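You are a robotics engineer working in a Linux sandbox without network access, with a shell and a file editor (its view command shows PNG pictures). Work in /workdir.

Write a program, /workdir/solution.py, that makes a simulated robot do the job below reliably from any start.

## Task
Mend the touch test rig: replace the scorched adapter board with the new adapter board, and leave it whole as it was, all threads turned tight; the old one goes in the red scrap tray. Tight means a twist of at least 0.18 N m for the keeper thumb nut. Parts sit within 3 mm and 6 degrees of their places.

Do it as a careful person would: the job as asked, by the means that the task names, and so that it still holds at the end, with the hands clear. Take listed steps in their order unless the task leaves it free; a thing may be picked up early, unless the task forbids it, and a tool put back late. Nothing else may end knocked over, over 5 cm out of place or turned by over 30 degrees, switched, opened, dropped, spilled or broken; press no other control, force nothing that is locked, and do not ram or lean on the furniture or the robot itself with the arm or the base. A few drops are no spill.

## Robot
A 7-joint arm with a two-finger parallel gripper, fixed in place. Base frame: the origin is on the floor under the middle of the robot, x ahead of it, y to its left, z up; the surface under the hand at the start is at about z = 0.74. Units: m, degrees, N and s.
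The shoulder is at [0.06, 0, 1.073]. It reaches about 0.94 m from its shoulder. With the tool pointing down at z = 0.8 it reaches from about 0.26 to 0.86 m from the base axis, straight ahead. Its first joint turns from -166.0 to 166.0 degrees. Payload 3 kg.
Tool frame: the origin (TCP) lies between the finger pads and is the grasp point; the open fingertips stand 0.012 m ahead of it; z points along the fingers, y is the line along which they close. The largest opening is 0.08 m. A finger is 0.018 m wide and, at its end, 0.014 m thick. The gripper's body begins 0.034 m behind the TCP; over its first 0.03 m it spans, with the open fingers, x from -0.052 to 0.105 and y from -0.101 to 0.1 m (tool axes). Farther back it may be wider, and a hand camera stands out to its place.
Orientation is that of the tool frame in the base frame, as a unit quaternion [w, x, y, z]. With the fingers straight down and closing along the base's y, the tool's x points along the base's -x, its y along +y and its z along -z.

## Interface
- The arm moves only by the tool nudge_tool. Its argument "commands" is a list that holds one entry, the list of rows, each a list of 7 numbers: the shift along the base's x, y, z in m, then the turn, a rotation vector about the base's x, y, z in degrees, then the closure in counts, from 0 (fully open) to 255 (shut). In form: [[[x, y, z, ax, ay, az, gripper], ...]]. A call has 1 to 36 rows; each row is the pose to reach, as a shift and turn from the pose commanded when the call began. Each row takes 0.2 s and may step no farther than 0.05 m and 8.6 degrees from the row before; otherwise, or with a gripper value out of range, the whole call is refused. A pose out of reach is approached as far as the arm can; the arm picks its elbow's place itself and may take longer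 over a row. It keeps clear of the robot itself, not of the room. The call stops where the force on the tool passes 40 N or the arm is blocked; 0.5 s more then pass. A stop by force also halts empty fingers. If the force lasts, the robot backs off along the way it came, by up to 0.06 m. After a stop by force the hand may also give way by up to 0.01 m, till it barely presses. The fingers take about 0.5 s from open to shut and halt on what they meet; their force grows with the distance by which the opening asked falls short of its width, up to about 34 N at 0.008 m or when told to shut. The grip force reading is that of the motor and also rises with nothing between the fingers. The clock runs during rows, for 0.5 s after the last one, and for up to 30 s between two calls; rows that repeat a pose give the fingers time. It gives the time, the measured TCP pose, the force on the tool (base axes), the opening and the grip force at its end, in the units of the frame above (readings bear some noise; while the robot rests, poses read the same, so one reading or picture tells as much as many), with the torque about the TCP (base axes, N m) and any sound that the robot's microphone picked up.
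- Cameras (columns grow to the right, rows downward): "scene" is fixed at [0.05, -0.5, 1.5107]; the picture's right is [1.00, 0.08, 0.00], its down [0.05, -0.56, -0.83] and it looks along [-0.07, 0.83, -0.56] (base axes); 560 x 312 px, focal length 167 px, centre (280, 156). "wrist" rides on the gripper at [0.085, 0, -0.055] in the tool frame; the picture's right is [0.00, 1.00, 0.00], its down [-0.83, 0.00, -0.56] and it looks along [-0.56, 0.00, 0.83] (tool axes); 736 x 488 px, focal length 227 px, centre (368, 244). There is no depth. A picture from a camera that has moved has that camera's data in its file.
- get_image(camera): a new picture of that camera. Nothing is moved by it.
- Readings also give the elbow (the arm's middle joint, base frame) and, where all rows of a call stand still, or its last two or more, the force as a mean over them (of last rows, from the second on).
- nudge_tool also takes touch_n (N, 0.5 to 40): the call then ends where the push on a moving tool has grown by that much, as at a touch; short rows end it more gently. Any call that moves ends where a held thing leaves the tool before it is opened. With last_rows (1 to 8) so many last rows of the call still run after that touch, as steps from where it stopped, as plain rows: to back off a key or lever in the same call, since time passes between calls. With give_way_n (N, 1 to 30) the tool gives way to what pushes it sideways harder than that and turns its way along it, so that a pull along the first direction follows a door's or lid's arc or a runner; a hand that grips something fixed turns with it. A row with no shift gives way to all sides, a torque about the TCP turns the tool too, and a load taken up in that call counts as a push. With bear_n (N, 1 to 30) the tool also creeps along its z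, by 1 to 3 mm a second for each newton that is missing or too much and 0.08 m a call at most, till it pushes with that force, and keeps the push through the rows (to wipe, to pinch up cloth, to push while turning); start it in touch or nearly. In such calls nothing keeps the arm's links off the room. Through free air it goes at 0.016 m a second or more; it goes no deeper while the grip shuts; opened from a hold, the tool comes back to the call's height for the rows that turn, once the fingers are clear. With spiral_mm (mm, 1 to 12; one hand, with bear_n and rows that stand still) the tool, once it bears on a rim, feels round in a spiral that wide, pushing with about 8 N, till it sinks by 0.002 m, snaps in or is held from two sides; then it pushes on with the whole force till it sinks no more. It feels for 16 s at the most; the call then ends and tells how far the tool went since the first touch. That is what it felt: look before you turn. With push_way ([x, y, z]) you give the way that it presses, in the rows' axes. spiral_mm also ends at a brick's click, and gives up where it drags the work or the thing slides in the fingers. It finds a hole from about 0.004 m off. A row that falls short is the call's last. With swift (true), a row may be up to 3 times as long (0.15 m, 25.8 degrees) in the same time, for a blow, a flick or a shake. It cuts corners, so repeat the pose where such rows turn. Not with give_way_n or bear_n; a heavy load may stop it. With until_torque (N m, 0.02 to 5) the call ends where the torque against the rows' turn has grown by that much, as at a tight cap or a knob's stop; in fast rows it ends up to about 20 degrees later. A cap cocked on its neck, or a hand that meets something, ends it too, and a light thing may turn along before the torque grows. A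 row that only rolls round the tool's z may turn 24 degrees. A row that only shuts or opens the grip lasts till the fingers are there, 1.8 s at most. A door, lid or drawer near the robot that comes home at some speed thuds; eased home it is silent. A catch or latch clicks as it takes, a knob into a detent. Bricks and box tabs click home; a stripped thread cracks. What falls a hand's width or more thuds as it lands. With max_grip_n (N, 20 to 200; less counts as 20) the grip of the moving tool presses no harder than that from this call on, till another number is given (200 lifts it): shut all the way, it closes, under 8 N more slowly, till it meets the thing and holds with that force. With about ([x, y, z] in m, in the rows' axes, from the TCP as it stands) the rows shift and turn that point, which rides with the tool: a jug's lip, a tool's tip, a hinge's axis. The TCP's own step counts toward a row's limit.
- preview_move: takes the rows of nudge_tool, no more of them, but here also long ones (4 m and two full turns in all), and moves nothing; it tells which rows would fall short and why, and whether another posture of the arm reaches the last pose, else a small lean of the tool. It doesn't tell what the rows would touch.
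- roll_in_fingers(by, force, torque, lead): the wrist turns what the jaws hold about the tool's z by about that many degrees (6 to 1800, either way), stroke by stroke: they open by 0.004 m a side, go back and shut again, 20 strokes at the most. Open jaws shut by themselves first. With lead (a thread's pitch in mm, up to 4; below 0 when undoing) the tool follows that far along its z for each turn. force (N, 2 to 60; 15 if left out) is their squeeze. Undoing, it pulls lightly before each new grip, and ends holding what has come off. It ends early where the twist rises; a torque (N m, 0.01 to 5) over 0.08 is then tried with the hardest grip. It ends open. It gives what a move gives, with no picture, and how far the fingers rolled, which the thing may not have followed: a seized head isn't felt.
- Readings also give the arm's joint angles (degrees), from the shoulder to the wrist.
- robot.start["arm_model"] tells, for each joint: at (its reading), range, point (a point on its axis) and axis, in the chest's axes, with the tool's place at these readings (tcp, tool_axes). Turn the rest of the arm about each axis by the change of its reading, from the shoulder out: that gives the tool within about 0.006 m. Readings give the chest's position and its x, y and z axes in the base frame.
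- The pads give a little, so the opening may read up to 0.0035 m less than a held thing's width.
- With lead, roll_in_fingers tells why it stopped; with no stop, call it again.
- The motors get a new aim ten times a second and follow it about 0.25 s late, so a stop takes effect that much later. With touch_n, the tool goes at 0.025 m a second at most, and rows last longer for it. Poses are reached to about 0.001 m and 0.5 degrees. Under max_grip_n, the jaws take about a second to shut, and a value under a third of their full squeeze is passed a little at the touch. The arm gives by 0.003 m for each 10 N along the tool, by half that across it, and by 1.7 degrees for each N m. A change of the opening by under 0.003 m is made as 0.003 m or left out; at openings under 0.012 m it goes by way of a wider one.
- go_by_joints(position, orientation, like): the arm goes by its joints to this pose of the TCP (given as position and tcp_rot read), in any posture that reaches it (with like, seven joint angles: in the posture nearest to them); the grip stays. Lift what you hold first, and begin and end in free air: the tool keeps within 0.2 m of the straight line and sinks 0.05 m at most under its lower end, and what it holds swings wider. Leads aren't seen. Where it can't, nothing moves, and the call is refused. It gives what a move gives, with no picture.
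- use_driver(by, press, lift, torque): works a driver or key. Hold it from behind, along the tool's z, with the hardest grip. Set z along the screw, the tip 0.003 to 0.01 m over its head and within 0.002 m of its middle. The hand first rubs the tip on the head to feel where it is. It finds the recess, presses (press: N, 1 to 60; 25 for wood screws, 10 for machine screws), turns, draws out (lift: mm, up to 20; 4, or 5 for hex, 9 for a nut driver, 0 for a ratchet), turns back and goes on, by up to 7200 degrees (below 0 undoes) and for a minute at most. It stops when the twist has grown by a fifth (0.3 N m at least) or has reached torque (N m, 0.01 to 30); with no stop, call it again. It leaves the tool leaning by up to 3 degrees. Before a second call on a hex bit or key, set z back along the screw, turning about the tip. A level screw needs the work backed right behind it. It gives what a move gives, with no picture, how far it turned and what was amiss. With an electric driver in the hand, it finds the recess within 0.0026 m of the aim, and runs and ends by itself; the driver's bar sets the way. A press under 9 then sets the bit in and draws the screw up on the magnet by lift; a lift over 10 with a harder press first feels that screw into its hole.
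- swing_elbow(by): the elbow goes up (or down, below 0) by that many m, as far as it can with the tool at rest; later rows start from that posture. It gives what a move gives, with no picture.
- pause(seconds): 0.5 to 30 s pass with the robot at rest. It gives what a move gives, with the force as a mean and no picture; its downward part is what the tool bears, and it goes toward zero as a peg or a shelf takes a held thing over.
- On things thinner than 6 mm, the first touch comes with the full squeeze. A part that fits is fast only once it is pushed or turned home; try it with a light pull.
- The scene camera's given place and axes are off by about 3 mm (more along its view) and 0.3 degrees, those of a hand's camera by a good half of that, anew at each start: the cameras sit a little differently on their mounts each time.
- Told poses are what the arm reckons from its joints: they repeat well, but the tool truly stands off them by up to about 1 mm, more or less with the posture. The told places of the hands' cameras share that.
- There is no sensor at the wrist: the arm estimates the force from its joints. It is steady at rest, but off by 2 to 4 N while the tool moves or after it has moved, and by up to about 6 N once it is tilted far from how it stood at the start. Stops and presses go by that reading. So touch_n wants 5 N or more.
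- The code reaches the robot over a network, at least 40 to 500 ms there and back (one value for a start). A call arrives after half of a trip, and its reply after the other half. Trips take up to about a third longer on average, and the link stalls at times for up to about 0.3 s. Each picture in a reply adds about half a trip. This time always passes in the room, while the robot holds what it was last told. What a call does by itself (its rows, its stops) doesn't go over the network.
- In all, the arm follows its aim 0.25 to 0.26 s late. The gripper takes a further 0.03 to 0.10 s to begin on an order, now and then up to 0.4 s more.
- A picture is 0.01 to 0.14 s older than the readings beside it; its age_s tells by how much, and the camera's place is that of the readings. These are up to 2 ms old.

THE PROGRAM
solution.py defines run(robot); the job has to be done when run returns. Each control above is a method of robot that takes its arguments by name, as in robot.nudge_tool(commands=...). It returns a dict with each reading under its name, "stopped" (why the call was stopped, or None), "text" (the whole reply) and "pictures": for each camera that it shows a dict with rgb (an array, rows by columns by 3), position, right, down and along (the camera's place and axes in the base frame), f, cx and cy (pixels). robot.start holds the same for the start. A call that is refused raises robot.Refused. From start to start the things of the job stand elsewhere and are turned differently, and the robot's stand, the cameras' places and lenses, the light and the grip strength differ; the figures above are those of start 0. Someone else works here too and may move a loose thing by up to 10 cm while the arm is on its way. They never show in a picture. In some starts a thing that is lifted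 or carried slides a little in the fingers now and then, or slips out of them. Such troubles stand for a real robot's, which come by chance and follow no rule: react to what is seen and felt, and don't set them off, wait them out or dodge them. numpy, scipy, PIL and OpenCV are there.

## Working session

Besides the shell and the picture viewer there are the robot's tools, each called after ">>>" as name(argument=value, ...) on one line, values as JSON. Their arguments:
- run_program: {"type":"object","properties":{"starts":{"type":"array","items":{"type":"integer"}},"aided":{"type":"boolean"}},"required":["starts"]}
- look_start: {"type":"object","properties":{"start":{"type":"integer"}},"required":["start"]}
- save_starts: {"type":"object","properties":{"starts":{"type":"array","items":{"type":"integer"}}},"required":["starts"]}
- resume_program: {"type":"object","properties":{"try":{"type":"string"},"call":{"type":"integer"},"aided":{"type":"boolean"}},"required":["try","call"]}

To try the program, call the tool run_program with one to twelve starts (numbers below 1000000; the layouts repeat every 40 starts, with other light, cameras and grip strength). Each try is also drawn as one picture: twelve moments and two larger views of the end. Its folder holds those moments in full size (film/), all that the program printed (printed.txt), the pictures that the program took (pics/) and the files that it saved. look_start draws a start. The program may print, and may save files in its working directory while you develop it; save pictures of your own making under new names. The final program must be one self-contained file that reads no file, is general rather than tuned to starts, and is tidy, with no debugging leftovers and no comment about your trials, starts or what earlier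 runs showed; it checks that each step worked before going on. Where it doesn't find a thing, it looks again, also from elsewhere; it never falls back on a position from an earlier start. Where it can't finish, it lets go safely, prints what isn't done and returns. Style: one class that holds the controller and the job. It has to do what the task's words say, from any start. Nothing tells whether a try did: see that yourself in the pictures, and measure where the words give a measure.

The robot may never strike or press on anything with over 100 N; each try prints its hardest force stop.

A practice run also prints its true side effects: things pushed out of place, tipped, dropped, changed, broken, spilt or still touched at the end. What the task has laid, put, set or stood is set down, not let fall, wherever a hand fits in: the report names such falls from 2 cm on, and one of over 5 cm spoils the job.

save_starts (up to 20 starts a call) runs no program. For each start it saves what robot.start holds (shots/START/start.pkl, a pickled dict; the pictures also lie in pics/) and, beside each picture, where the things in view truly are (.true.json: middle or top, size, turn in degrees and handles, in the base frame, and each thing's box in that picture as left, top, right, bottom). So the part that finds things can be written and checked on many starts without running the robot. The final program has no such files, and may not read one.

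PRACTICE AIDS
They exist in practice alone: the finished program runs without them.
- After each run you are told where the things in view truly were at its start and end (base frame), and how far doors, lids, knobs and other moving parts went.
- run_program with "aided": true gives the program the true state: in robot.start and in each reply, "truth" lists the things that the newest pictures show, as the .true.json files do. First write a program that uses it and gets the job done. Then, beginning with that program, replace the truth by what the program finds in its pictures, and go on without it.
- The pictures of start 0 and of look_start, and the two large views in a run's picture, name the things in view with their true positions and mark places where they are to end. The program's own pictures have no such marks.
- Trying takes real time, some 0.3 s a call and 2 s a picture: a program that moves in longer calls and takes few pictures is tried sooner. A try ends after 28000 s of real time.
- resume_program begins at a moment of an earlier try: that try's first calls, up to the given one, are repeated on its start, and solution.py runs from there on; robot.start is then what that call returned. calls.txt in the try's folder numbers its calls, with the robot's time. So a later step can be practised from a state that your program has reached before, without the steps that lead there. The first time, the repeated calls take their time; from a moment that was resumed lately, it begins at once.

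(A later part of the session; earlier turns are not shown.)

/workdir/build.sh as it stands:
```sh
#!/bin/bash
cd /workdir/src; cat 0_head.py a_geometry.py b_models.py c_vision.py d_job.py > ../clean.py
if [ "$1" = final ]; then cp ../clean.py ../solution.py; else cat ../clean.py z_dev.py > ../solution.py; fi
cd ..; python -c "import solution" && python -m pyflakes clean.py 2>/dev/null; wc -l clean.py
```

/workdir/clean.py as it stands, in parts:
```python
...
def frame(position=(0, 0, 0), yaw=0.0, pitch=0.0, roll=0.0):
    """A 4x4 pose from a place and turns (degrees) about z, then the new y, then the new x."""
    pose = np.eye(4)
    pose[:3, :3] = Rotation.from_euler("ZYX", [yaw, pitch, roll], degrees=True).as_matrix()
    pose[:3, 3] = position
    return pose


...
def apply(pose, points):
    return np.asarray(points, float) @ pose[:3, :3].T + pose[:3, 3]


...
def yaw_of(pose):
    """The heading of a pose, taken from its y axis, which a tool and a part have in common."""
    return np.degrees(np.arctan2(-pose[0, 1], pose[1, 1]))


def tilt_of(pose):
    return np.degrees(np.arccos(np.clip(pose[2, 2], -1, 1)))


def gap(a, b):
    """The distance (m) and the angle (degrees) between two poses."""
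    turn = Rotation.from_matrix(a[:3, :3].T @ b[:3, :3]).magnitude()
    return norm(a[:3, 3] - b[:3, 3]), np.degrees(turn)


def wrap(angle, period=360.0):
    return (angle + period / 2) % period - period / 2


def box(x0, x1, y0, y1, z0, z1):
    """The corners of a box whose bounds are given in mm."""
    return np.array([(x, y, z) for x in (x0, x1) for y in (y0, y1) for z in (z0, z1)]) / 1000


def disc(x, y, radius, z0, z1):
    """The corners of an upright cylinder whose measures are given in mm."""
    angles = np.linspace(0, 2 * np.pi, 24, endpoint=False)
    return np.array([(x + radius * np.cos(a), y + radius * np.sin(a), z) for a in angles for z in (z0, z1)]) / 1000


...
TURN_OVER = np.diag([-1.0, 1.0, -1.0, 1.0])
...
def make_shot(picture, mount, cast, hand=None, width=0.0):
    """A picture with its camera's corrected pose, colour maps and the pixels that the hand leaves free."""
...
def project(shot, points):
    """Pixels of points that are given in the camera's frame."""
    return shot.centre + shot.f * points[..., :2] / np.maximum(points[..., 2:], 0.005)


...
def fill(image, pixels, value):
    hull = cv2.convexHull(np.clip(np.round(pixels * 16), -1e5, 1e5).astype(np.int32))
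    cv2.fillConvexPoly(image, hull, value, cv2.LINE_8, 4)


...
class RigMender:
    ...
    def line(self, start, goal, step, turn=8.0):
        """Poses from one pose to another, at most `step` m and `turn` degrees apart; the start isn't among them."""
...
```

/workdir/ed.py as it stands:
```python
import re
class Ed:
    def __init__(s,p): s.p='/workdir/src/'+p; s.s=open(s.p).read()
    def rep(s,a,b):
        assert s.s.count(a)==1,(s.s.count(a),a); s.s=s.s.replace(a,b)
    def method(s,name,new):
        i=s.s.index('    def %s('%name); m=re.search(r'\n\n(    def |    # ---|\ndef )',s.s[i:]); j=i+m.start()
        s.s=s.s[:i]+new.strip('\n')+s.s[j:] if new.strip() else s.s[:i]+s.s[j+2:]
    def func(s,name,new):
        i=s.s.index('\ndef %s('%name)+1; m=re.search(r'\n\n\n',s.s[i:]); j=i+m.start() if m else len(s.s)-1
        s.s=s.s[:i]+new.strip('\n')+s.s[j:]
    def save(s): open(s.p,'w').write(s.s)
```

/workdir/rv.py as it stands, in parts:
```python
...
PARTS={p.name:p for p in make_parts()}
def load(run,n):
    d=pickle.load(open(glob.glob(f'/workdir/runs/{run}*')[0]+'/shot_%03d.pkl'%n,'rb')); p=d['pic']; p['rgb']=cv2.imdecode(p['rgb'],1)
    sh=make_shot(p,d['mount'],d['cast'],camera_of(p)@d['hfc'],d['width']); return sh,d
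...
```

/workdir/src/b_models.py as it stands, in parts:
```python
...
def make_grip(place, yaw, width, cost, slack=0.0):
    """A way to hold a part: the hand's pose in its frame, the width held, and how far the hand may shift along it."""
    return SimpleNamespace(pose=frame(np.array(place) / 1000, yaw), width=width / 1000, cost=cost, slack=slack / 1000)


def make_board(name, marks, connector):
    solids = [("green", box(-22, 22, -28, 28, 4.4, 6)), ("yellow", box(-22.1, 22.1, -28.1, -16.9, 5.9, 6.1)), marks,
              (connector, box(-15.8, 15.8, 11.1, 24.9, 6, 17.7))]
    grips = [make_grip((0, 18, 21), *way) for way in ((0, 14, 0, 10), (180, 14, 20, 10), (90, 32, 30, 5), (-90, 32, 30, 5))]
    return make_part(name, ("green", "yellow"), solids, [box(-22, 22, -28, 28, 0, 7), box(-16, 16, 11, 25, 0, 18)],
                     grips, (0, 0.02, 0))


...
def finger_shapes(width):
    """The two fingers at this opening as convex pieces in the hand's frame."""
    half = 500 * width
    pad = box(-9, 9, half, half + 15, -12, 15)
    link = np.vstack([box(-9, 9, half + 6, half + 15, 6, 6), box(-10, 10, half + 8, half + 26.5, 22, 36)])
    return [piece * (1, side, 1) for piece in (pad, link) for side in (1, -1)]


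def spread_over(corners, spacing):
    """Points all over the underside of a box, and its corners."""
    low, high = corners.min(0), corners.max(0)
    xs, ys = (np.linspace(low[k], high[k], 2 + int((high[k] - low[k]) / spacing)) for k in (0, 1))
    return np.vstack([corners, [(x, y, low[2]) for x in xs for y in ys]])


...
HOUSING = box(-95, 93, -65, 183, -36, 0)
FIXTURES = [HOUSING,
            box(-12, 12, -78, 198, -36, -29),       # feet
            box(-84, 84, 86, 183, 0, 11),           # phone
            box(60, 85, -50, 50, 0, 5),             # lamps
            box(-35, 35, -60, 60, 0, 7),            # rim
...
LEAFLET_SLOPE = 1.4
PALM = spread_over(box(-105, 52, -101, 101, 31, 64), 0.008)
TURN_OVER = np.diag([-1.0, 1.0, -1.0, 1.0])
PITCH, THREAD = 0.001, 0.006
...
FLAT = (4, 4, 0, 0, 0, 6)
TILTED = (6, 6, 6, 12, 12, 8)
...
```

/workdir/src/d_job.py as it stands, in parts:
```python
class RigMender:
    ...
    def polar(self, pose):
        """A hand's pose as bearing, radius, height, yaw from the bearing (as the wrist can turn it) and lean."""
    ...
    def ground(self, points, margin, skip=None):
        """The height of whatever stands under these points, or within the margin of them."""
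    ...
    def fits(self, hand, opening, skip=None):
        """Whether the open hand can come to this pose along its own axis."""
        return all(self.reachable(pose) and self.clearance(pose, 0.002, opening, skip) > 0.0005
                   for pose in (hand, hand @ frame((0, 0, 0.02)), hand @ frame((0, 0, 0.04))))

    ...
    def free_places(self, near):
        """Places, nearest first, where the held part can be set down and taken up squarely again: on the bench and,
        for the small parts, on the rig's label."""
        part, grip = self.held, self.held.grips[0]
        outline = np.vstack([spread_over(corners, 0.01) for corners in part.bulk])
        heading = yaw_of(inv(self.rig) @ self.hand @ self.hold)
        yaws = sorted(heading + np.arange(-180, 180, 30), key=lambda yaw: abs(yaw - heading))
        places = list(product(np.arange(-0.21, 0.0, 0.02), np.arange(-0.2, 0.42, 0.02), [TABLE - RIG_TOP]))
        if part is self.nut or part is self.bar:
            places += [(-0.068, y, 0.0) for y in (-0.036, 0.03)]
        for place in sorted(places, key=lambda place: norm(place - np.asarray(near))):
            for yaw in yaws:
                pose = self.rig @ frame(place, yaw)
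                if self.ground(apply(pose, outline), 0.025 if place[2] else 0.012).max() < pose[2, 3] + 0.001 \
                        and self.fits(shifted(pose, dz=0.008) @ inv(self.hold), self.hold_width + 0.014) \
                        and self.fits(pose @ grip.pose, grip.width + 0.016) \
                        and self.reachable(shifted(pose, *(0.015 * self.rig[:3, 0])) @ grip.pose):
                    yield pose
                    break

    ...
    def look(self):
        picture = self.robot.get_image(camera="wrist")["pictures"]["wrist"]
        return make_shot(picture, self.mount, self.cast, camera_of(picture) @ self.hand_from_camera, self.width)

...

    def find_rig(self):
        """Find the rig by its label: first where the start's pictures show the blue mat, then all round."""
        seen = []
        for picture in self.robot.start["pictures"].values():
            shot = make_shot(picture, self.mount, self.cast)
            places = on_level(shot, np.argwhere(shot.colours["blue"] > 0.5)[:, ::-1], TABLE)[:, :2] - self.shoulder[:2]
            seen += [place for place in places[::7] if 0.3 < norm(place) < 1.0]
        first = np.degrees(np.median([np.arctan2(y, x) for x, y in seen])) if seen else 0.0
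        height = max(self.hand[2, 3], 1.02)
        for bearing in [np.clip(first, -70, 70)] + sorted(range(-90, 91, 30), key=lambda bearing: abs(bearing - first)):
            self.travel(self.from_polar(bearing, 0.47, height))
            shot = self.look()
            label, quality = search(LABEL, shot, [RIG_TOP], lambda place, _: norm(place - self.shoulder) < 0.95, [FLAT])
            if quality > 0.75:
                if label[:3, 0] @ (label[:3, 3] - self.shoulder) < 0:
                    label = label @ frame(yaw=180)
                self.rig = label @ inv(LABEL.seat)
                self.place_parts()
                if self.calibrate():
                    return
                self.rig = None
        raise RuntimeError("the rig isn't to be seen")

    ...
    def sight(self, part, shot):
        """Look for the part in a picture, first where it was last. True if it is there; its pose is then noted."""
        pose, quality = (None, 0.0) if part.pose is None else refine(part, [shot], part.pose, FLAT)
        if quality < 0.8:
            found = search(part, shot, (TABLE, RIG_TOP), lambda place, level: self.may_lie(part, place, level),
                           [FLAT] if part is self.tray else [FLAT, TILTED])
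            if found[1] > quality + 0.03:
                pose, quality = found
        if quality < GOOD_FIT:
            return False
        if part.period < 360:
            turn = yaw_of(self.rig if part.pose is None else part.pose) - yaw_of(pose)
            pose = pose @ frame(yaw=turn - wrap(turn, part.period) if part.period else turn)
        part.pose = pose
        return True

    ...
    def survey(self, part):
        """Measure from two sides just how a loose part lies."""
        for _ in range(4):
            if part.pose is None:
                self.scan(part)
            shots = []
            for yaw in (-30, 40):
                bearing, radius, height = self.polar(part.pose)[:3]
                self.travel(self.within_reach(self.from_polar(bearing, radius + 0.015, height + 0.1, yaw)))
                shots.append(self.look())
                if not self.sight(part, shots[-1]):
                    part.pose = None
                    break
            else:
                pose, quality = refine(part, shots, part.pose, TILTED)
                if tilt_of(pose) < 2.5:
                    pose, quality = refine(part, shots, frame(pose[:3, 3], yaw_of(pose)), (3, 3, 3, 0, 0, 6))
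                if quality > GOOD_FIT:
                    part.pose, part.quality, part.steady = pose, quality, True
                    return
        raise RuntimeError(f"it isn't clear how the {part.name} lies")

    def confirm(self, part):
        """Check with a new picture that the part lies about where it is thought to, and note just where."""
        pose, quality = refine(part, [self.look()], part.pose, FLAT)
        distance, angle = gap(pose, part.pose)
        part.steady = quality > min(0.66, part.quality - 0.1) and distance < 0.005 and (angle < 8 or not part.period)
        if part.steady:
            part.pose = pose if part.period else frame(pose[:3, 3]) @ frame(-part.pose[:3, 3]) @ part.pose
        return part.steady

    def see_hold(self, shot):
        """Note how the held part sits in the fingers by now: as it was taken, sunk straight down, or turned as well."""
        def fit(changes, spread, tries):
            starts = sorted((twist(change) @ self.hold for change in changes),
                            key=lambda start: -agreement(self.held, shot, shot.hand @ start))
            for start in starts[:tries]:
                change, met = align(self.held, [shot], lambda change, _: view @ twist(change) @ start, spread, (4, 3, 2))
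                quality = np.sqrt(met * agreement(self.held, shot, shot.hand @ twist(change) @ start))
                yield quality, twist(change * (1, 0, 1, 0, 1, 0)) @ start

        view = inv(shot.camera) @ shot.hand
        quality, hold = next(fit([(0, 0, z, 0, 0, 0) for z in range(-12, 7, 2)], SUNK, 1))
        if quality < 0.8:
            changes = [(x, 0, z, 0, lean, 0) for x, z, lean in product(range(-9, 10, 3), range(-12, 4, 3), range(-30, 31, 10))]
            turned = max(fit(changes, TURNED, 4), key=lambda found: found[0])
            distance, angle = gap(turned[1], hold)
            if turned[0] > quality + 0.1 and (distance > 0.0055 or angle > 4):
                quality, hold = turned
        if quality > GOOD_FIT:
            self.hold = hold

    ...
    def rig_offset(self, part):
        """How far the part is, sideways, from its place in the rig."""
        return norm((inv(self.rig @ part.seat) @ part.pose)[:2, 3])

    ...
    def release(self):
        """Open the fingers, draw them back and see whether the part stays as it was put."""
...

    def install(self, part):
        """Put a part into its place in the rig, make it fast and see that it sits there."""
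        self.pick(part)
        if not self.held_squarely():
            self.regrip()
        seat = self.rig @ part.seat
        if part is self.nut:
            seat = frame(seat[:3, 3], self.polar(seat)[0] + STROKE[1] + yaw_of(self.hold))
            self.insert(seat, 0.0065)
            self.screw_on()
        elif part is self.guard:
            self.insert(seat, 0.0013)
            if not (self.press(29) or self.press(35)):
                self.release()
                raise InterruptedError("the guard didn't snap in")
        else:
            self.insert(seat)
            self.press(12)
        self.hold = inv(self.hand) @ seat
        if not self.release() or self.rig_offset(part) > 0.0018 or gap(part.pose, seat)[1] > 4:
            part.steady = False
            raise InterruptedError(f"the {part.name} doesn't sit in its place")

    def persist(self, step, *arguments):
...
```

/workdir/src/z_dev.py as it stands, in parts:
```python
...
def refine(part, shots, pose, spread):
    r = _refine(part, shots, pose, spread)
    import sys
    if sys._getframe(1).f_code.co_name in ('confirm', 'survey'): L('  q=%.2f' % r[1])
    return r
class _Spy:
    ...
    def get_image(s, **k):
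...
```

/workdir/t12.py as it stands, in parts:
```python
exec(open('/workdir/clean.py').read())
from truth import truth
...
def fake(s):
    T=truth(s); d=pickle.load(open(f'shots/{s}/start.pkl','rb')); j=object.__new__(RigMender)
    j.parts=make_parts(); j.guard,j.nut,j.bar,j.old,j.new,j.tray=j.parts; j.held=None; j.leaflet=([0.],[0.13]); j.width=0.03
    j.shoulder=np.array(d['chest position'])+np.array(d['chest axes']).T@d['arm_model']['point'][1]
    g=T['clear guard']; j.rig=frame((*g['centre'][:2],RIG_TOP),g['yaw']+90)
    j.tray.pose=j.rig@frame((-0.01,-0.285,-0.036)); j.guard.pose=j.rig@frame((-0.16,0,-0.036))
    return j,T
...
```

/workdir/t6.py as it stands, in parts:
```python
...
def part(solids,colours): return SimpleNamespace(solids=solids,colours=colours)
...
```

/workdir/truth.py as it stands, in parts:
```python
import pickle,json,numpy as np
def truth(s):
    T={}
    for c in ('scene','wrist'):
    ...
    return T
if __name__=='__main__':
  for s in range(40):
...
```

```bash
cd /workdir && cat > t16.py <<'EOF'
exec(open('/workdir/t12.py').read().split("if __name__")[0])
LEAF={16:[245,245,175,175,180,185,190,245],24:[235,130,135,140,145,230,245,245],22:[245,245,140,135,135,130,130,245]}
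for s in (16,22,24):
    j,T=fake(s); n=T['new adapter board']; pose=frame(n['centre'],n['yaw']+90)@frame((0,0,-0.009)); j.new.pose=pose
    j.leaflet=(np.arange(-0.3,0.41,0.1),np.array(LEAF[s])/1000)
    print(s,'polar',np.round(j.polar(pose@j.new.grips[0].pose),2),np.round(apply(inv(j.rig),pose[:3,3])*1e3),yaw_of(inv(j.rig)@pose), 'shoulder',j.shoulder)
    for k,g in enumerate(j.new.grips):
      for roll in (-16,0,16):
        o=''
        for lean in range(-30,31,10):
            h=pose@g.pose@frame((0,0,0.004),0,lean,roll)
            P=apply(h,PALM); F=apply(h,np.vstack(finger_shapes(g.width+0.006)))
            bearing, radius, _, yaw = j.polar(h)[:4]
            outward = frame(yaw=bearing)[:3, 0]
            across = outward - h[:3, 2] * (outward @ h[:3, 2])
            wrist = h[:3, 3] + 0.207 * h[:3, 2] - 0.088 * across / norm(across)
            o+=' %3.0f p%3.0f f%3.0f |'%(norm(wrist-j.shoulder)*1e3-708,(P[:,2]-j.ground(P,0.002,j.new)).min()*1e3,(F[:,2]-j.ground(F,0.002,j.new)).min()*1e3)
        print('  ',k,'roll %3d yaw %4.0f'%(roll,j.polar(pose@g.pose)[3]),o)
EOF
python t16.py
```

```text
16 polar [75.68  0.83  0.76 36.32  0.    0.  ] [ 63. 241. -36.] 67.0 shoulder [6.0000e-02 1.0000e-04 1.0729e+00]
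   0 roll -16 yaw   36  -36 p-62 f  5 | -23 p-48 f  5 |  -6 p-32 f  5 |  17 p-14 f  7 |  44 p  7 f  5 |  73 p  7 f  5 | 104 p  1 f  5 |
   0 roll   0 yaw   36  -17 p-48 f 10 |  -1 p-29 f 11 |  20 p-10 f 12 |  45 p  9 f 13 |  74 p 19 f 12 | 105 p 30 f 11 | 137 p 26 f 10 |
   0 roll  16 yaw   36   17 p-67 f  5 |  33 p-50 f  5 |  55 p-32 f  5 |  80 p-14 f  7 | 109 p  1 f  5 | 139 p  9 f  5 | 171 p  1 f  5 |
   1 roll -16 yaw  216  171 p-26 f  5 | 139 p -9 f  5 | 109 p  2 f  5 |  80 p -7 f  7 |  55 p-16 f  5 |  33 p-26 f  5 |  17 p-35 f  5 |
   1 roll   0 yaw  216  137 p -1 f 10 | 105 p 18 f 11 |  74 p 18 f 12 |  45 p  9 f 13 |  20 p -1 f 12 |  -1 p-11 f 11 | -17 p-21 f 10 |
   1 roll  16 yaw  216  104 p-26 f  5 |  73 p -9 f  5 |  44 p  9 f  5 |  17 p 14 f  7 |  -6 p  9 f  5 | -23 p -4 f  5 | -36 p-17 f  5 |
   2 roll -16 yaw  126   71 p-69 f  2 |  48 p-51 f  2 |  26 p-34 f  3 |   7 p-20 f  4 |  -9 p-29 f  3 | -22 p-38 f  2 | -30 p-46 f  2 |
   2 roll   0 yaw  126  116 p-32 f 10 |  90 p-18 f 11 |  66 p -6 f 12 |  45 p  9 f 13 |  27 p -1 f 12 |  12 p-11 f 11 |   1 p-21 f 10 |
   2 roll  16 yaw  126  162 p-26 f  2 | 137 p -9 f  2 | 113 p  9 f  3 |  92 p 25 f  4 |  74 p 18 f  3 |  58 p  9 f  2 |  47 p  1 f  2 |
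   3 roll -16 yaw  -54   47 p-26 f  2 |  58 p -9 f  2 |  74 p  9 f  3 |  92 p 25 f  4 | 113 p 13 f  3 | 137 p  6 f  2 | 162 p -5 f  2 |
   3 roll   0 yaw  -54    1 p-28 f 10 |  12 p-15 f 11 |  27 p -3 f 12 |  45 p  9 f 13 |  66 p -1 f 12 |  90 p-11 f 11 | 116 p-21 f 10 |
   3 roll  16 yaw  -54  -30 p-69 f  2 | -22 p-51 f  2 |  -9 p-34 f  3 |   7 p-20 f  4 |  26 p-29 f  3 |  48 p-38 f  2 |  71 p-46 f  2 |
22 polar [ 17.29   0.8    0.76 154.71   0.     0.  ] [ 60. 220. -36.] 172.0 shoulder [6.0000e-02 1.0000e-04 1.0731e+00]
   0 roll -16 yaw  155   87 p-62 f-42 |  53 p-39 f-42 |  20 p-27 f-42 | -10 p-20 f-40 | -36 p-29 f-42 | -57 p-38 f-42 | -71 p-46 f-42 |
   0 roll   0 yaw  155  111 p-69 f-37 |  75 p-54 f-36 |  41 p-34 f-35 |   9 p-11 f-34 | -20 p -1 f-35 | -43 p-11 f-36 | -60 p-21 f-37 |
   0 roll  16 yaw  155  135 p-75 f-31 | 100 p-69 f-29 |  67 p-57 f-28 |  35 p-40 f-27 |   7 p-20 f-28 | -17 p -2 f-29 | -35 p-13 f-31 |
   1 roll -16 yaw  -25  -35 p-38 f-31 | -17 p-18 f-29 |   7 p  2 f-28 |  35 p 14 f-27 |  67 p 10 f-28 | 100 p  9 f-29 | 135 p  1 f-31 |
   1 roll   0 yaw  -25  -60 p-48 f-37 | -43 p-29 f-36 | -20 p-10 f-35 |   9 p  9 f-34 |  41 p  2 f-35 |  75 p -3 f-36 | 111 p -9 f-37 |
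   1 roll  16 yaw  -25  -71 p-73 f-42 | -57 p-56 f-42 | -36 p-38 f-42 | -10 p-20 f-40 |  20 p-26 f-42 |  53 p-35 f-42 |  87 p-42 f-42 |
   2 roll -16 yaw -115  115 p-91 f-36 |  95 p-76 f-39 |  77 p-59 f  3 |  61 p-41 f  4 |  48 p-23 f  3 |  39 p-25 f -2 |  32 p-34 f -4 |
   2 roll   0 yaw -115   63 p-63 f-17 |  43 p-44 f 11 |  24 p-25 f 12 |   9 p -6 f 13 |  -4 p -1 f -2 | -14 p-11 f -5 | -20 p-21 f-14 |
   2 roll  16 yaw -115   15 p-26 f  2 |  -4 p -9 f  2 | -20 p-14 f  3 | -34 p-20 f  4 | -45 p-29 f  3 | -53 p-38 f -3 | -57 p-46 f -9 |
   3 roll -16 yaw   65  -57 p-73 f -9 | -53 p-56 f -3 | -45 p-38 f  3 | -34 p-20 f  4 | -20 p-14 f  3 |  -4 p -6 f  2 |  15 p  1 f  2 |
   3 roll   0 yaw   65  -20 p-48 f-14 | -14 p-29 f -5 |  -4 p-10 f -2 |   9 p  5 f 13 |  24 p -6 f 12 |  43 p-17 f 11 |  63 p-27 f-17 |
   3 roll  16 yaw   65   32 p-56 f -4 |  39 p-38 f -2 |  48 p-22 f  3 |  61 p-31 f  4 |  77 p-40 f  3 |  95 p-48 f-39 | 115 p-56 f-36 |
24 polar [ 23.84   0.84   0.76 191.16   0.     0.  ] [ 58. 221. -36.] -145.0 shoulder [0.0599 0.     1.0731]
   0 roll -16 yaw  191  176 p-26 f-33 | 139 p-12 f-36 | 103 p -9 f-39 |  69 p-18 f-40 |  38 p-27 f-25 |  13 p-36 f-26 |  -7 p-43 f-27 |
   0 roll   0 yaw  191  166 p -1 f-28 | 127 p 11 f-30 |  90 p 11 f-32 |  55 p  9 f-34 |  24 p -1 f-35 |  -1 p-11 f-36 | -20 p-21 f-37 |
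   0 roll  16 yaw  191  154 p-26 f-22 | 117 p -9 f-23 |  81 p  9 f-25 |  48 p  8 f-27 |  19 p -2 f-28 |  -5 p-12 f-29 | -22 p-22 f-31 |
   1 roll -16 yaw   11  -22 p-56 f-31 |  -5 p-40 f-29 |  19 p-21 f-28 |  48 p -3 f-27 |  81 p 16 f-25 | 117 p  9 f-23 | 154 p  1 f-22 |
   1 roll   0 yaw   11  -20 p-48 f-37 |  -1 p-29 f-36 |  24 p-10 f-35 |  55 p  9 f-34 |  90 p 10 f-32 | 127 p 14 f-30 | 166 p 14 f-28 |
   1 roll  16 yaw   11   -7 p-65 f-27 |  13 p-48 f-26 |  38 p-30 f-25 |  69 p-20 f-40 | 103 p-10 f-39 | 139 p -0 f-36 | 176 p  1 f-33 |
   2 roll -16 yaw  -79  104 p-26 f-23 | 104 p -9 f-21 | 107 p  9 f-23 | 112 p 10 f-24 | 120 p  6 f-26 | 130 p -2 f-27 | 143 p-13 f-28 |
   2 roll   0 yaw  -79   48 p -8 f-28 |  47 p -5 f-30 |  50 p  3 f-32 |  55 p  9 f-34 |  63 p -1 f-35 |  73 p-11 f-36 |  85 p-21 f-21 |
   2 roll  16 yaw  -79    2 p-45 f-36 |   2 p-37 f-39 |   4 p-27 f-41 |   8 p-20 f-43 |  15 p-29 f-27 |  24 p-38 f-28 |  35 p-46 f-30 |
   3 roll -16 yaw  101   35 p-65 f-30 |  24 p-46 f-28 |  15 p-33 f-27 |   8 p-20 f-43 |   4 p-28 f-41 |   2 p-35 f-39 |   2 p-46 f-36 |
   3 roll   0 yaw  101   85 p-48 f-21 |  73 p-26 f-36 |  63 p -8 f-35 |  55 p  9 f-34 |  50 p  2 f-32 |  47 p -5 f-30 |  48 p -9 f-28 |
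   3 roll  16 yaw  101  143 p-26 f-28 | 130 p -9 f-27 | 120 p  6 f-26 | 112 p 12 f-24 | 107 p 15 f-23 | 104 p  9 f-21 | 104 p  1 f-23 |
```

```bash
cd /workdir && python - <<'EOF'
import pickle,numpy as np
d=pickle.load(open('shots/16/start.pkl','rb'))
np.set_printoptions(precision=4,suppress=True)
for k,v in d['arm_model'].items(): print(k,v)
print(d['text'][:1500])
EOF
ls runs/019_start16 runs/019_start16/film | head -60
```

```text
at [68.63, -26.68, 17.94, 140.42, 8.75, 65.39, 81.0]
range [[-164.0, 164.0], [-99.0, 99.0], [-164.0, 164.0], [6.0, 174.0], [-164.0, 164.0], [-33.0, 179.0], [-209.0, 119.0]]
point [[0.06, 0.0, 0.0], [0.06, 0.0, 0.0], [0.0083, -0.1322, 0.2823], [0.0102, -0.0576, 0.3176], [0.057, 0.3228, 0.2318], [0.057, 0.3228, 0.2318], [0.0706, 0.4098, 0.1248]]
axis [[0.0, 0.0, 1.0], [-0.9313, 0.3643, 0.0], [-0.1636, -0.4182, 0.8935], [-0.9863, 0.0902, -0.1384], [0.1406, 0.8982, -0.4164], [-0.988, 0.1547, 0.0], [0.0, 0.0001, -1.0]]
slides [False, False, False, False, False, False, False]
tcp [0.0706, 0.4098, 0.0248]
tool_axes [[-1.0, -0.0018, 0.0], [-0.0018, 1.0, 0.0001], [0.0, 0.0001, -1.0]]
clock: 0.0
position: [0.0707, 0.4099, 1.0979]
tcp_rot: [0.0, -0.001, 1.0, 0.0]
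ft_force: [0.0, 0.0, 0.0]
ft_torque: [0.0, 0.0, 0.0]
grip_width: 0.0801
gripper_force: 0.0
joint angles: [68.6, -26.7, 17.9, 140.4, 8.8, 65.4, 81.0]
elbow: [0.01, -0.0579, 1.3911]
chest position: [0.0, 0.0001, 1.0729]
chest axes: [[1.0, 0.0, 0.0], [0.0, 1.0, 0.0], [0.0, 0.0, 1.0]]
runs/019_start16:
calls.txt
film
film.png
log.txt
pics
printed.txt
rows.txt
shot_001.pkl
shot_002.pkl
shot_003.pkl
shot_004.pkl
shot_005.pkl
shot_006.pkl
shot_007.pkl
shot_008.pkl
shot_009.pkl
shot_010.pkl
shot_011.pkl
shot_012.pkl
shot_013.pkl
shot_014.pkl
shot_015.pkl
shot_016.pkl
shot_017.pkl
shot_018.pkl
shot_019.pkl
solution.py

runs/019_start16/film:
00_0s.png
01_22s.png
02_40s.png
03_53s.png
04_73s.png
05_91s.png
06_109s.png
07_130s.png
08_158s.png
09_176s.png
10_208s.png
11_236s.png
```

View /workdir/runs/019_start16/film.png

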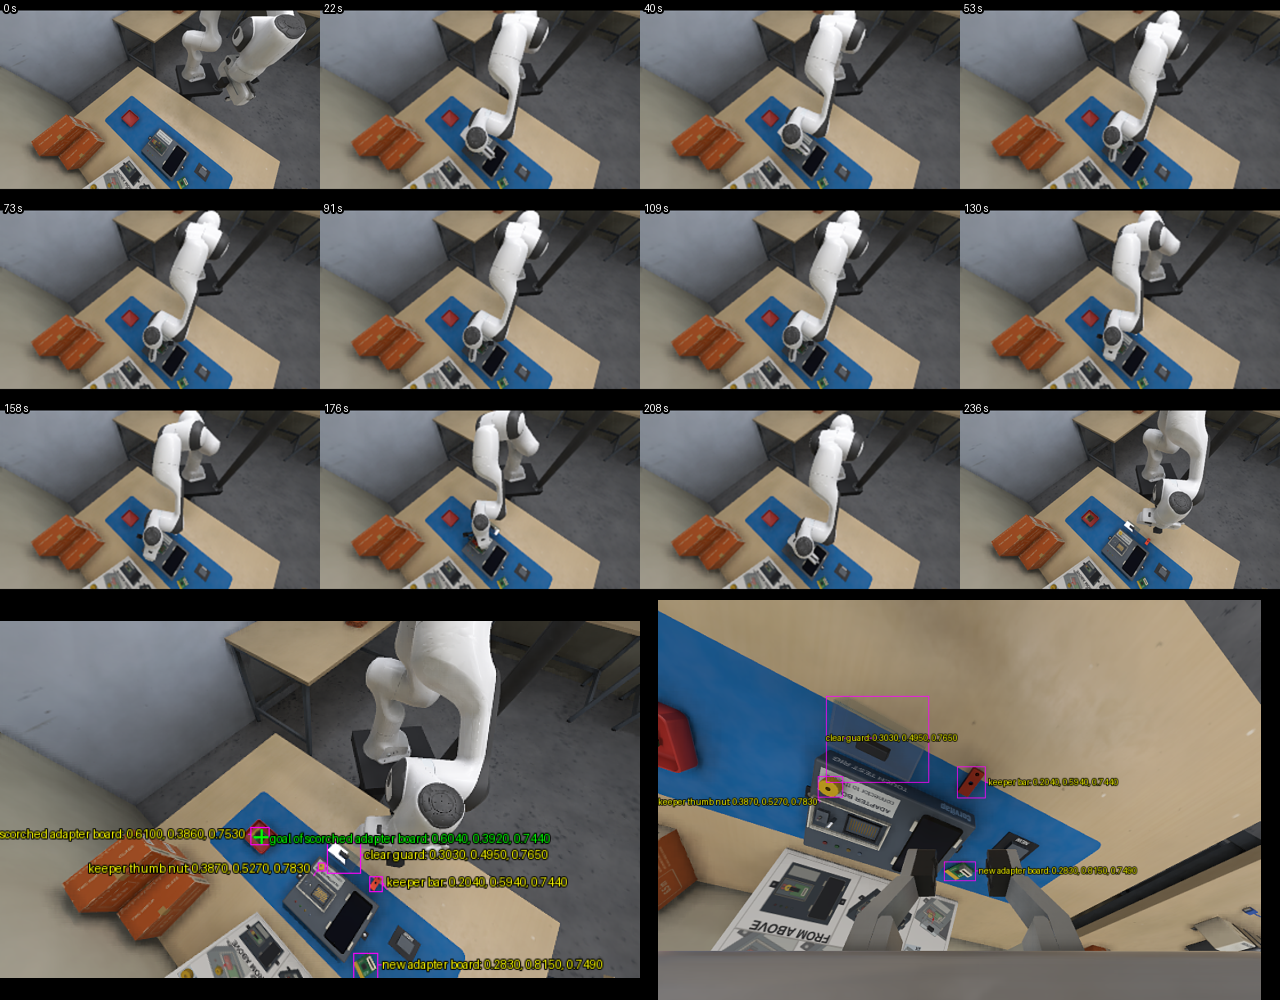

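```bash
cd /workdir && cat > solution.py <<'EOF'
import numpy as np, pickle
from scipy.spatial.transform import Rotation as R
def run(robot):
    cam=robot.start['pictures']['scene']; c=np.array(cam['position'])
    out=[]
    P=np.array([0.24,-0.30,1.33]); d=c-P; d/=np.linalg.norm(d)
    def ori(z,y):
        z=z/np.linalg.norm(z); y=y-z*(y@z); y/=np.linalg.norm(y); x=np.cross(y,z)
        q=R.from_matrix(np.column_stack([x,y,z])).as_quat(); return [float(q[3]),*map(float,q[:3])]
    up=np.array([0,0,1.]); side=np.cross(d,up); side/=np.linalg.norm(side); v=np.cross(side,d)
    for name,p,z,y in (('front',P,d,side),('front2',P,d,-side),('side',P+0.0*v,-v,side),('side2',P,-v,d),('side3',P,-v,-side),('side4',P,-v,-d)):
        try:
            r=robot.go_by_joints(position=list(map(float,p)),orientation=ori(z,y))
            r=robot.get_image(camera='scene')
            out.append((name,r['position'],r['tcp_rot'],r['pictures']['scene'])); print(name,r['position'])
        except robot.Refused as e: print(name,'refused',str(e)[:200])
    pickle.dump(out,open('hand.pkl','wb'))
EOF
```

```text
(no output)
```

>>> run_program(starts=[0])

```text
start 0: the program crashed; ended at 5 s after 2 calls; force stops 0; side effects: none; picture: runs/020_start0/film.png
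truly, at the start (base frame, m): new adapter board middle [0.606, 0.488, 0.749], turned -41.0 degrees; keeper bar middle [0.664, 0.062, 0.786], turned -90.0 degrees; keeper thumb nut middle [0.664, 0.061, 0.798], turned -90.0 degrees; clear guard middle [0.664, 0.085, 0.802], turned -90.0 degrees; scorched adapter board middle [0.664, 0.105, 0.785], turned -90.0 degrees; red scrap tray top [0.654, -0.2, 0.744], turned -90.0 degrees
truly, at the end (base frame, m): clear guard middle [0.664, 0.085, 0.802], turned -90.0 degrees; red scrap tray top [0.654, -0.2, 0.744], turned -90.0 degrees
Traceback (most recent call last):
  File "solution.py", line 15, in run
    out.append((name,r['position'],r['tcp_rot'],r['pictures']['scene'])); print(name,r['position'])
                     ~^^^^^^^^^^^^
KeyError: 'position'
```

```bash
cd /workdir && sed -i "s/r=robot.get_image(camera='scene')/g=robot.get_image(camera='scene')/; s/r\['pictures'\]\['scene'\]/g['pictures']['scene']/" solution.py && grep -n "g\[" solution.py
```

```text
15:            out.append((name,r['position'],r['tcp_rot'],g['pictures']['scene'])); print(name,r['position'])
```

>>> run_program(starts=[0], aided=true)

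```text
start 0: the program ran to its end; ended at 29 s after 12 calls; force stops 0; side effects: none; picture: runs/021_start0/film.png
truly, at the start (base frame, m): new adapter board middle [0.606, 0.488, 0.749], turned -41.0 degrees; keeper bar middle [0.664, 0.062, 0.786], turned -90.0 degrees; keeper thumb nut middle [0.664, 0.061, 0.798], turned -90.0 degrees; clear guard middle [0.664, 0.085, 0.802], turned -90.0 degrees; scorched adapter board middle [0.664, 0.105, 0.785], turned -90.0 degrees; red scrap tray top [0.654, -0.2, 0.744], turned -90.0 degrees
truly, at the end (base frame, m): new adapter board middle [0.606, 0.488, 0.749], turned -41.0 degrees; keeper bar middle [0.664, 0.062, 0.786], turned -90.0 degrees; clear guard middle [0.664, 0.085, 0.802], turned -90.0 degrees; scorched adapter board middle [0.664, 0.105, 0.785], turned -90.0 degrees; red scrap tray top [0.654, -0.2, 0.744], turned -90.0 degrees
front [0.2398, -0.3001, 1.33]
front2 [0.2396, -0.3004, 1.3301]
side [0.2397, -0.3003, 1.3298]
side2 [0.2403, -0.2999, 1.33]
side3 [0.2402, -0.3006, 1.3298]
side4 [0.2402, -0.2997, 1.3297]
```

```bash
cd /workdir && cat > t17.py <<'EOF'
exec(open('/workdir/clean.py').read())
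import pickle
out=pickle.load(open('runs/021_start0/hand.pkl','rb'))
ims=[]
for name,p,q,pic in out:
    tool=frame(p); tool[:3,:3]=Rotation.from_quat([*q[1:],q[0]]).as_matrix(); hand=tool@TURN_OVER
    sh=make_shot(pic,np.eye(4),np.ones(3)); view=inv(sh.camera)@hand
    c=project(sh,apply(view,(0,0,0.05))).round().astype(int); z=3; half=100
    M=np.float32([[z,0,-(c[0]-half)*z+(z-1)/2],[0,z,-(c[1]-half)*z+(z-1)/2]])
    im=cv2.warpAffine(pic['rgb'][...,::-1].copy(),M,(2*half*z,2*half*z),flags=cv2.INTER_CUBIC)
    def seg(a,b,col):
        u=(project(sh,apply(view,np.array([a,b])/1000))-c+half)*z+(z-1)/2
        cv2.line(im,tuple(np.round(u[0]).astype(int).tolist()),tuple(np.round(u[1]).astype(int).tolist()),col,1,cv2.LINE_AA)
    for zz,col in ((34,(0,255,0)),(64,(255,0,255))):
        cs=[(-105,-101,zz),(52,-101,zz),(52,101,zz),(-105,101,zz)]
        for k in range(4): seg(cs[k],cs[(k+1)%4],col)
    cv2.putText(im,name,(4,16),0,0.5,(0,255,255),1); ims.append(im)
cv2.imwrite('v/hand.png',np.vstack([np.hstack(ims[:3]),np.hstack(ims[3:])]))
EOF
python t17.py
```

```text
(no output)
```

View /workdir/v/hand.png

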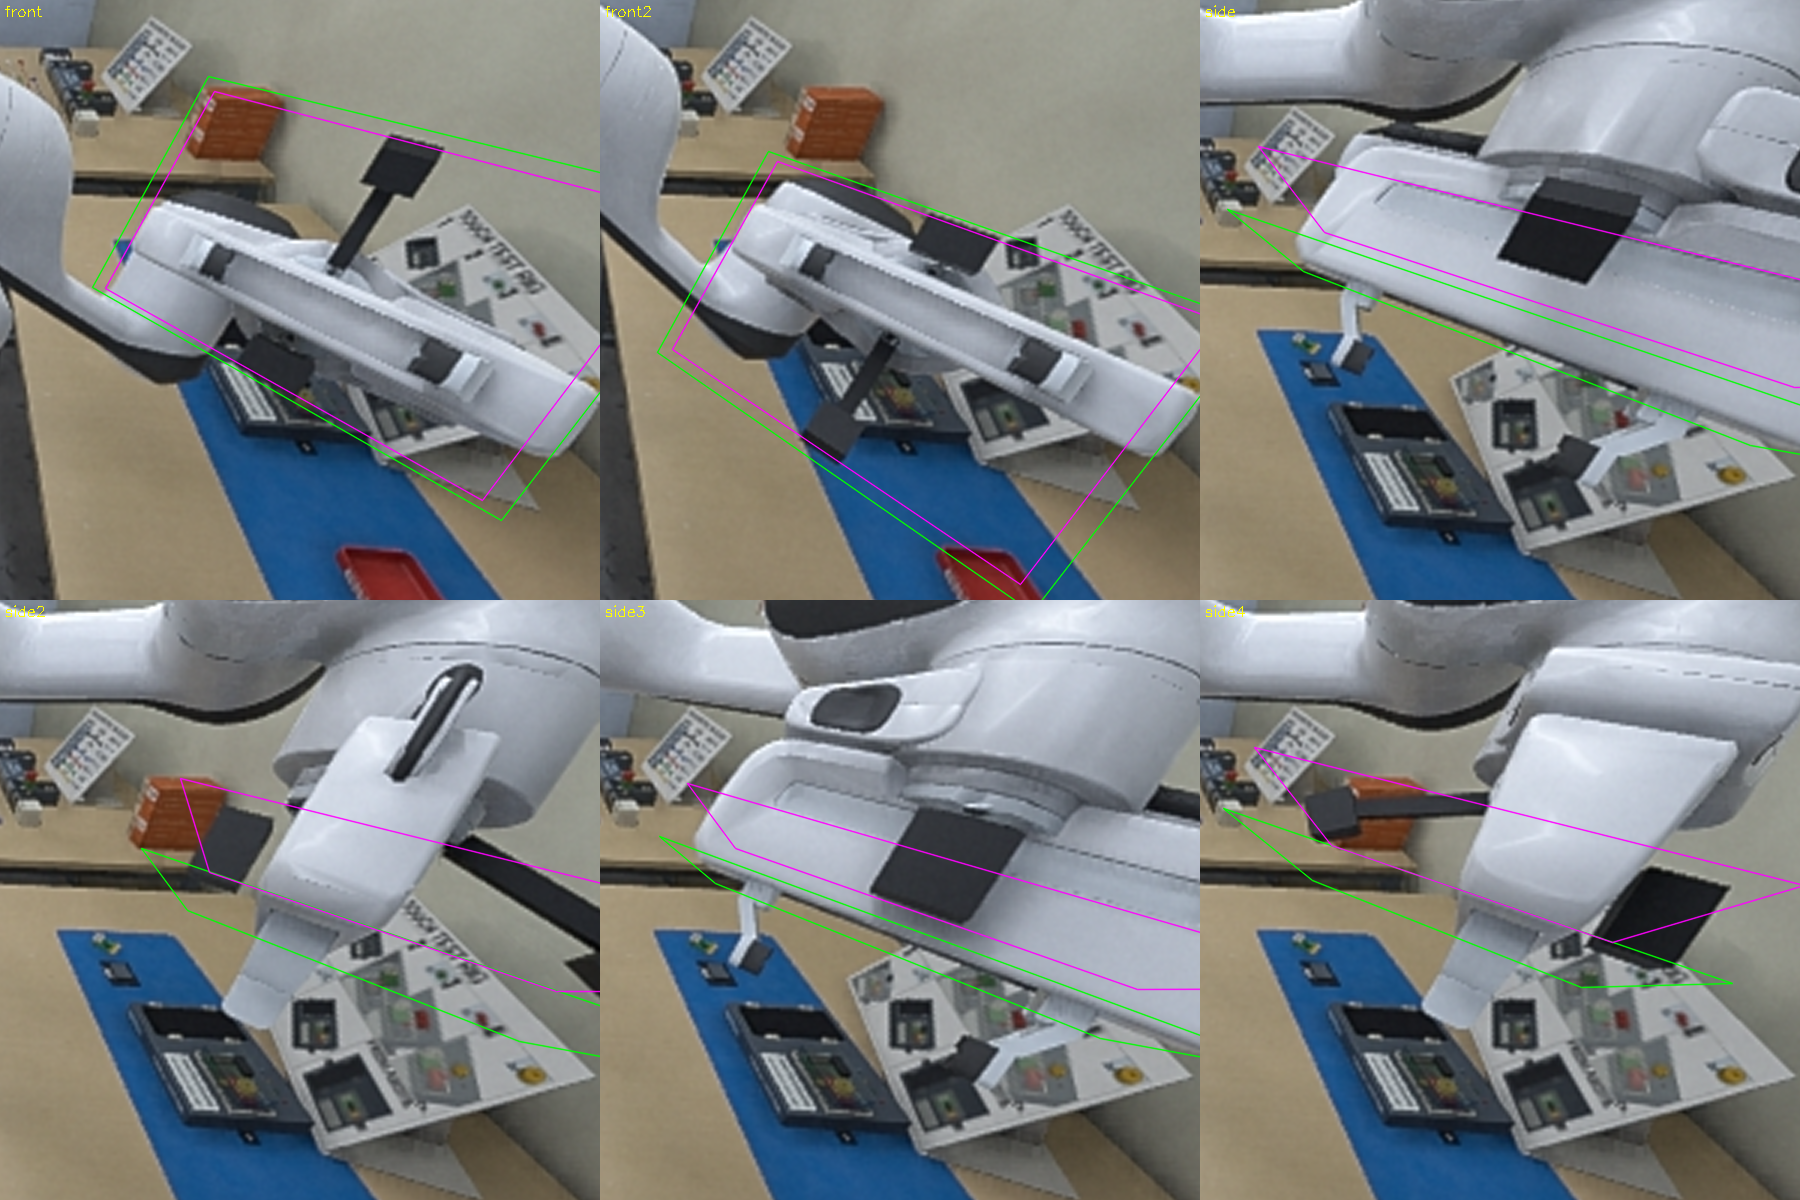

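```bash
cd /workdir && cat > t17.py <<'EOF'
exec(open('/workdir/clean.py').read())
import pickle
out=pickle.load(open('runs/021_start0/hand.pkl','rb'))
ims=[]
S=[(np.vstack([box(-19,19,-101,101,34,34),box(-30,30,-103,103,90,90)]),(0,255,0)),(box(22,54,-21,21,40,85),(255,0,255)),(box(-106,-72,-14,14,50,80),(0,255,255)),(box(-75,-20,-6,6,62,90),(0,128,255)),(disc(0,0,48,100,130),(255,128,0))]
for name,p,q,pic in out:
    tool=frame(p); tool[:3,:3]=Rotation.from_quat([*q[1:],q[0]]).as_matrix(); hand=tool@TURN_OVER
    sh=make_shot(pic,np.eye(4),np.ones(3)); view=inv(sh.camera)@hand
    c=project(sh,apply(view,(0,0,0.05))).round().astype(int); z=2; half=130
    M=np.float32([[z,0,-(c[0]-half)*z+(z-1)/2],[0,z,-(c[1]-half)*z+(z-1)/2]])
    im=cv2.warpAffine(pic['rgb'][...,::-1].copy(),M,(2*half*z,2*half*z),flags=cv2.INTER_CUBIC)
    for s,col in S:
        u=(project(sh,apply(view,s))-c+half)*z+(z-1)/2
        cv2.polylines(im,[cv2.convexHull(np.round(u*16).astype(np.int32))],True,col,1,cv2.LINE_AA,4)
    cv2.putText(im,name,(4,16),0,0.5,(0,255,255),1); ims.append(im[70:450])
cv2.imwrite('v/hand.png',np.vstack([np.hstack(ims[:3]),np.hstack(ims[3:])]))
EOF
python t17.py
```

```text
(no output)
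```

View /workdir/v/hand.png

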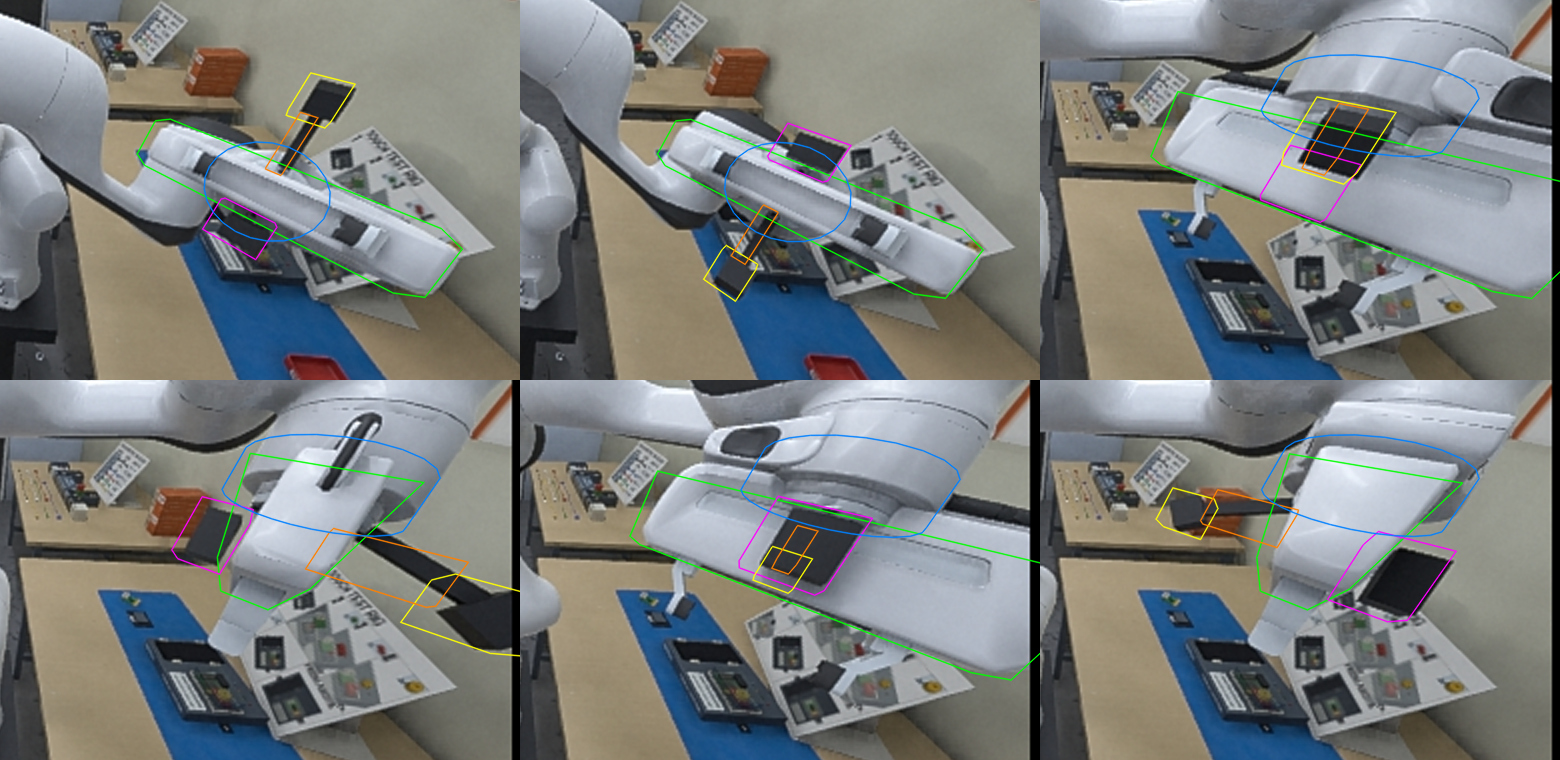

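```bash
cd /workdir && cp -r src src_v2 && python - <<'EOF'
from ed import Ed
e=Ed('b_models.py')
e.rep('''PALM = spread_over(box(-105, 52, -101, 101, 31, 64), 0.008)
''','''PALM = np.vstack([spread_over(corners, 0.008) for corners in (
    box(-20, 20, -102, 102, 33, 33), box(-31, 31, -104, 104, 60, 95), box(20, 54, -22, 22, 38, 85),   # body
    box(-107, -70, -15, 15, 47, 80), box(-70, -20, -7, 7, 57, 90))] + [disc(0, 0, 88, 100, 100)])     # camera, wrist
''')
e.rep('''    grips = [make_grip((0, 18, 21), *way) for way in ((0, 14, 0, 10), (180, 14, 20, 10), (90, 32, 30, 5), (-90, 32, 30, 5))]
''','''    grips = [make_grip((0, 18, 21), *way) for way in ((0, 14, 0, 10), (180, 14, 20, 10), (90, 32, 30, 5), (-90, 32, 30, 5))]
    grips += [make_grip((0, 0, 14), *way) for way in ((90, 44, 90, 15), (-90, 44, 90, 15), (0, 56, 100, 10), (180, 56, 100, 10))]
''')
e.rep('''FIXTURES = [HOUSING,
            box(-12, 12, -78, 198, -36, -29),       # feet
            box(-84, 84, 86, 183, 0, 11),           # phone
''','''PHONE = box(-84, 84, 86, 183, 0, 11)
FIXTURES = [HOUSING, PHONE,
            box(-12, 12, -78, 198, -36, -29),       # feet
''')
e.save()
e=Ed('d_job.py')
e.rep('(-0.068, y, 0.0)','(-0.071, y, 0.0)')
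e.rep('''    def find_rig(self):''','''    def fit(self, part, shots, spread):
        """The part's pose, near the noted one, that fits the pictures best but for what the rig hides; and how well."""
        views = []
        for shot in shots:
            free = shot.free.copy()
            ends = apply(inv(self.rig), [shot.camera[:3, 3], apply(part.pose, (0, 0, 0.005))])
            for corners in (HOUSING, PHONE):
                low, high = corners.min(0), corners.max(0)
                top = apply(inv(shot.camera) @ self.rig, spread_over(corners, 0.02) * (1, 1, 0) + (0, 0, high[2]))
                if not ((ends.min(0) > high) | (ends.max(0) < low)).any() and (top[:, 2] > 0.01).any():
                    fill(free, project(shot, top[top[:, 2] > 0.01]), 0)
            views.append(SimpleNamespace(**{**vars(shot), "free": free}))
        return refine(part, views, part.pose, spread)

    def find_rig(self):''')
e.rep("refine(part, [shot], part.pose, FLAT)","self.fit(part, [shot], FLAT)")
e.rep('''                pose, quality = refine(part, shots, part.pose, TILTED)
                if tilt_of(pose) < 2.5:
                    pose, quality = refine(part, shots, frame(pose[:3, 3], yaw_of(pose)), (3, 3, 3, 0, 0, 6))
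''','''                pose, quality = self.fit(part, shots, TILTED)
                if tilt_of(pose) < 2.5:
                    part.pose = frame(pose[:3, 3], yaw_of(pose))
                    pose, quality = self.fit(part, shots, (3, 3, 3, 0, 0, 6))
''')
e.rep("refine(part, [self.look()], part.pose, FLAT)","self.fit(part, [self.look()], FLAT)")
e.rep('''        if not self.release() or self.rig_offset(part) > 0.0018 or gap(part.pose, seat)[1] > 4:
            part.steady = False
            raise InterruptedError(f"the {part.name} doesn't sit in its place")
''','''        if not (self.release() and self.is_seated(part)):
            self.survey(part)
            if not self.is_seated(part):
                raise InterruptedError(f"the {part.name} doesn't sit in its place")
''')
e.rep('''    def install(self, part):''','''    def is_seated(self, part):
        off = inv(self.rig @ part.seat) @ part.pose
        return norm(off[:2, 3]) < 0.0018 and abs(off[2, 3]) < 0.002 and tilt_of(off) < 3 \\
            and (part is self.nut or abs(wrap(yaw_of(off), part.period)) < 4)

    def install(self, part):''')
e.rep('''        def fit(changes, spread, tries):''','''        def fits(changes, spread, tries):''')
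e.rep("next(fit([","next(fits([")
e.rep("max(fit(changes","max(fits(changes")
e.save()
e=Ed('z_dev.py')
e.rep("sys._getframe(1).f_code.co_name in","sys._getframe(2).f_code.co_name in")
e.save()
EOF
./build.sh
cat > t18.py <<'EOF'
from rv import *
for run,ns in (('019_start22',(18,19,20,23)),('019_start24',(18,19)),('019_start16',(18,19))):
  for n in ns:
    sh,d=load(run,n); j=object.__new__(RigMender); j.rig=d['rig']; p=PARTS['new board']; p.pose=d['poses']['new board']
    a=refine(p,[sh],p.pose,FLAT); b=j.fit(p,[sh],FLAT)
    print(run,n,'%.2f -> %.2f'%(a[1],b[1]),np.round(gap(a[0],b[0]),4))
EOF
python t18.py; python - <<'EOF'
exec(open('/workdir/t12.py').read().split("if __name__")[0])
for s in range(40):
    j,T=fake(s); l=T.get('test rig leaflet')
    if l and s<1: print(l)
    if l: print(s,np.round(apply(inv(j.rig),l['centre'])*1e3).astype(int),round(wrap(l['yaw']+90-yaw_of(j.rig))),end=' ; ')
EOF
```

```text
1047 clean.py
019_start22 18 0.89 -> 0.89 [0. 0.]
019_start22 19 0.70 -> 0.85 [0.     0.0375]
019_start22 20 0.61 -> 0.80 [0.     0.0709]
019_start22 23 0.64 -> 0.81 [0.     0.0249]
019_start24 18 0.87 -> 0.87 [0. 0.]
019_start24 19 0.72 -> 0.84 [2.000e-04 2.437e-01]
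019_start16 18 0.77 -> 0.77 [0. 0.]
019_start16 19 0.74 -> 0.74 [0. 0.]
```

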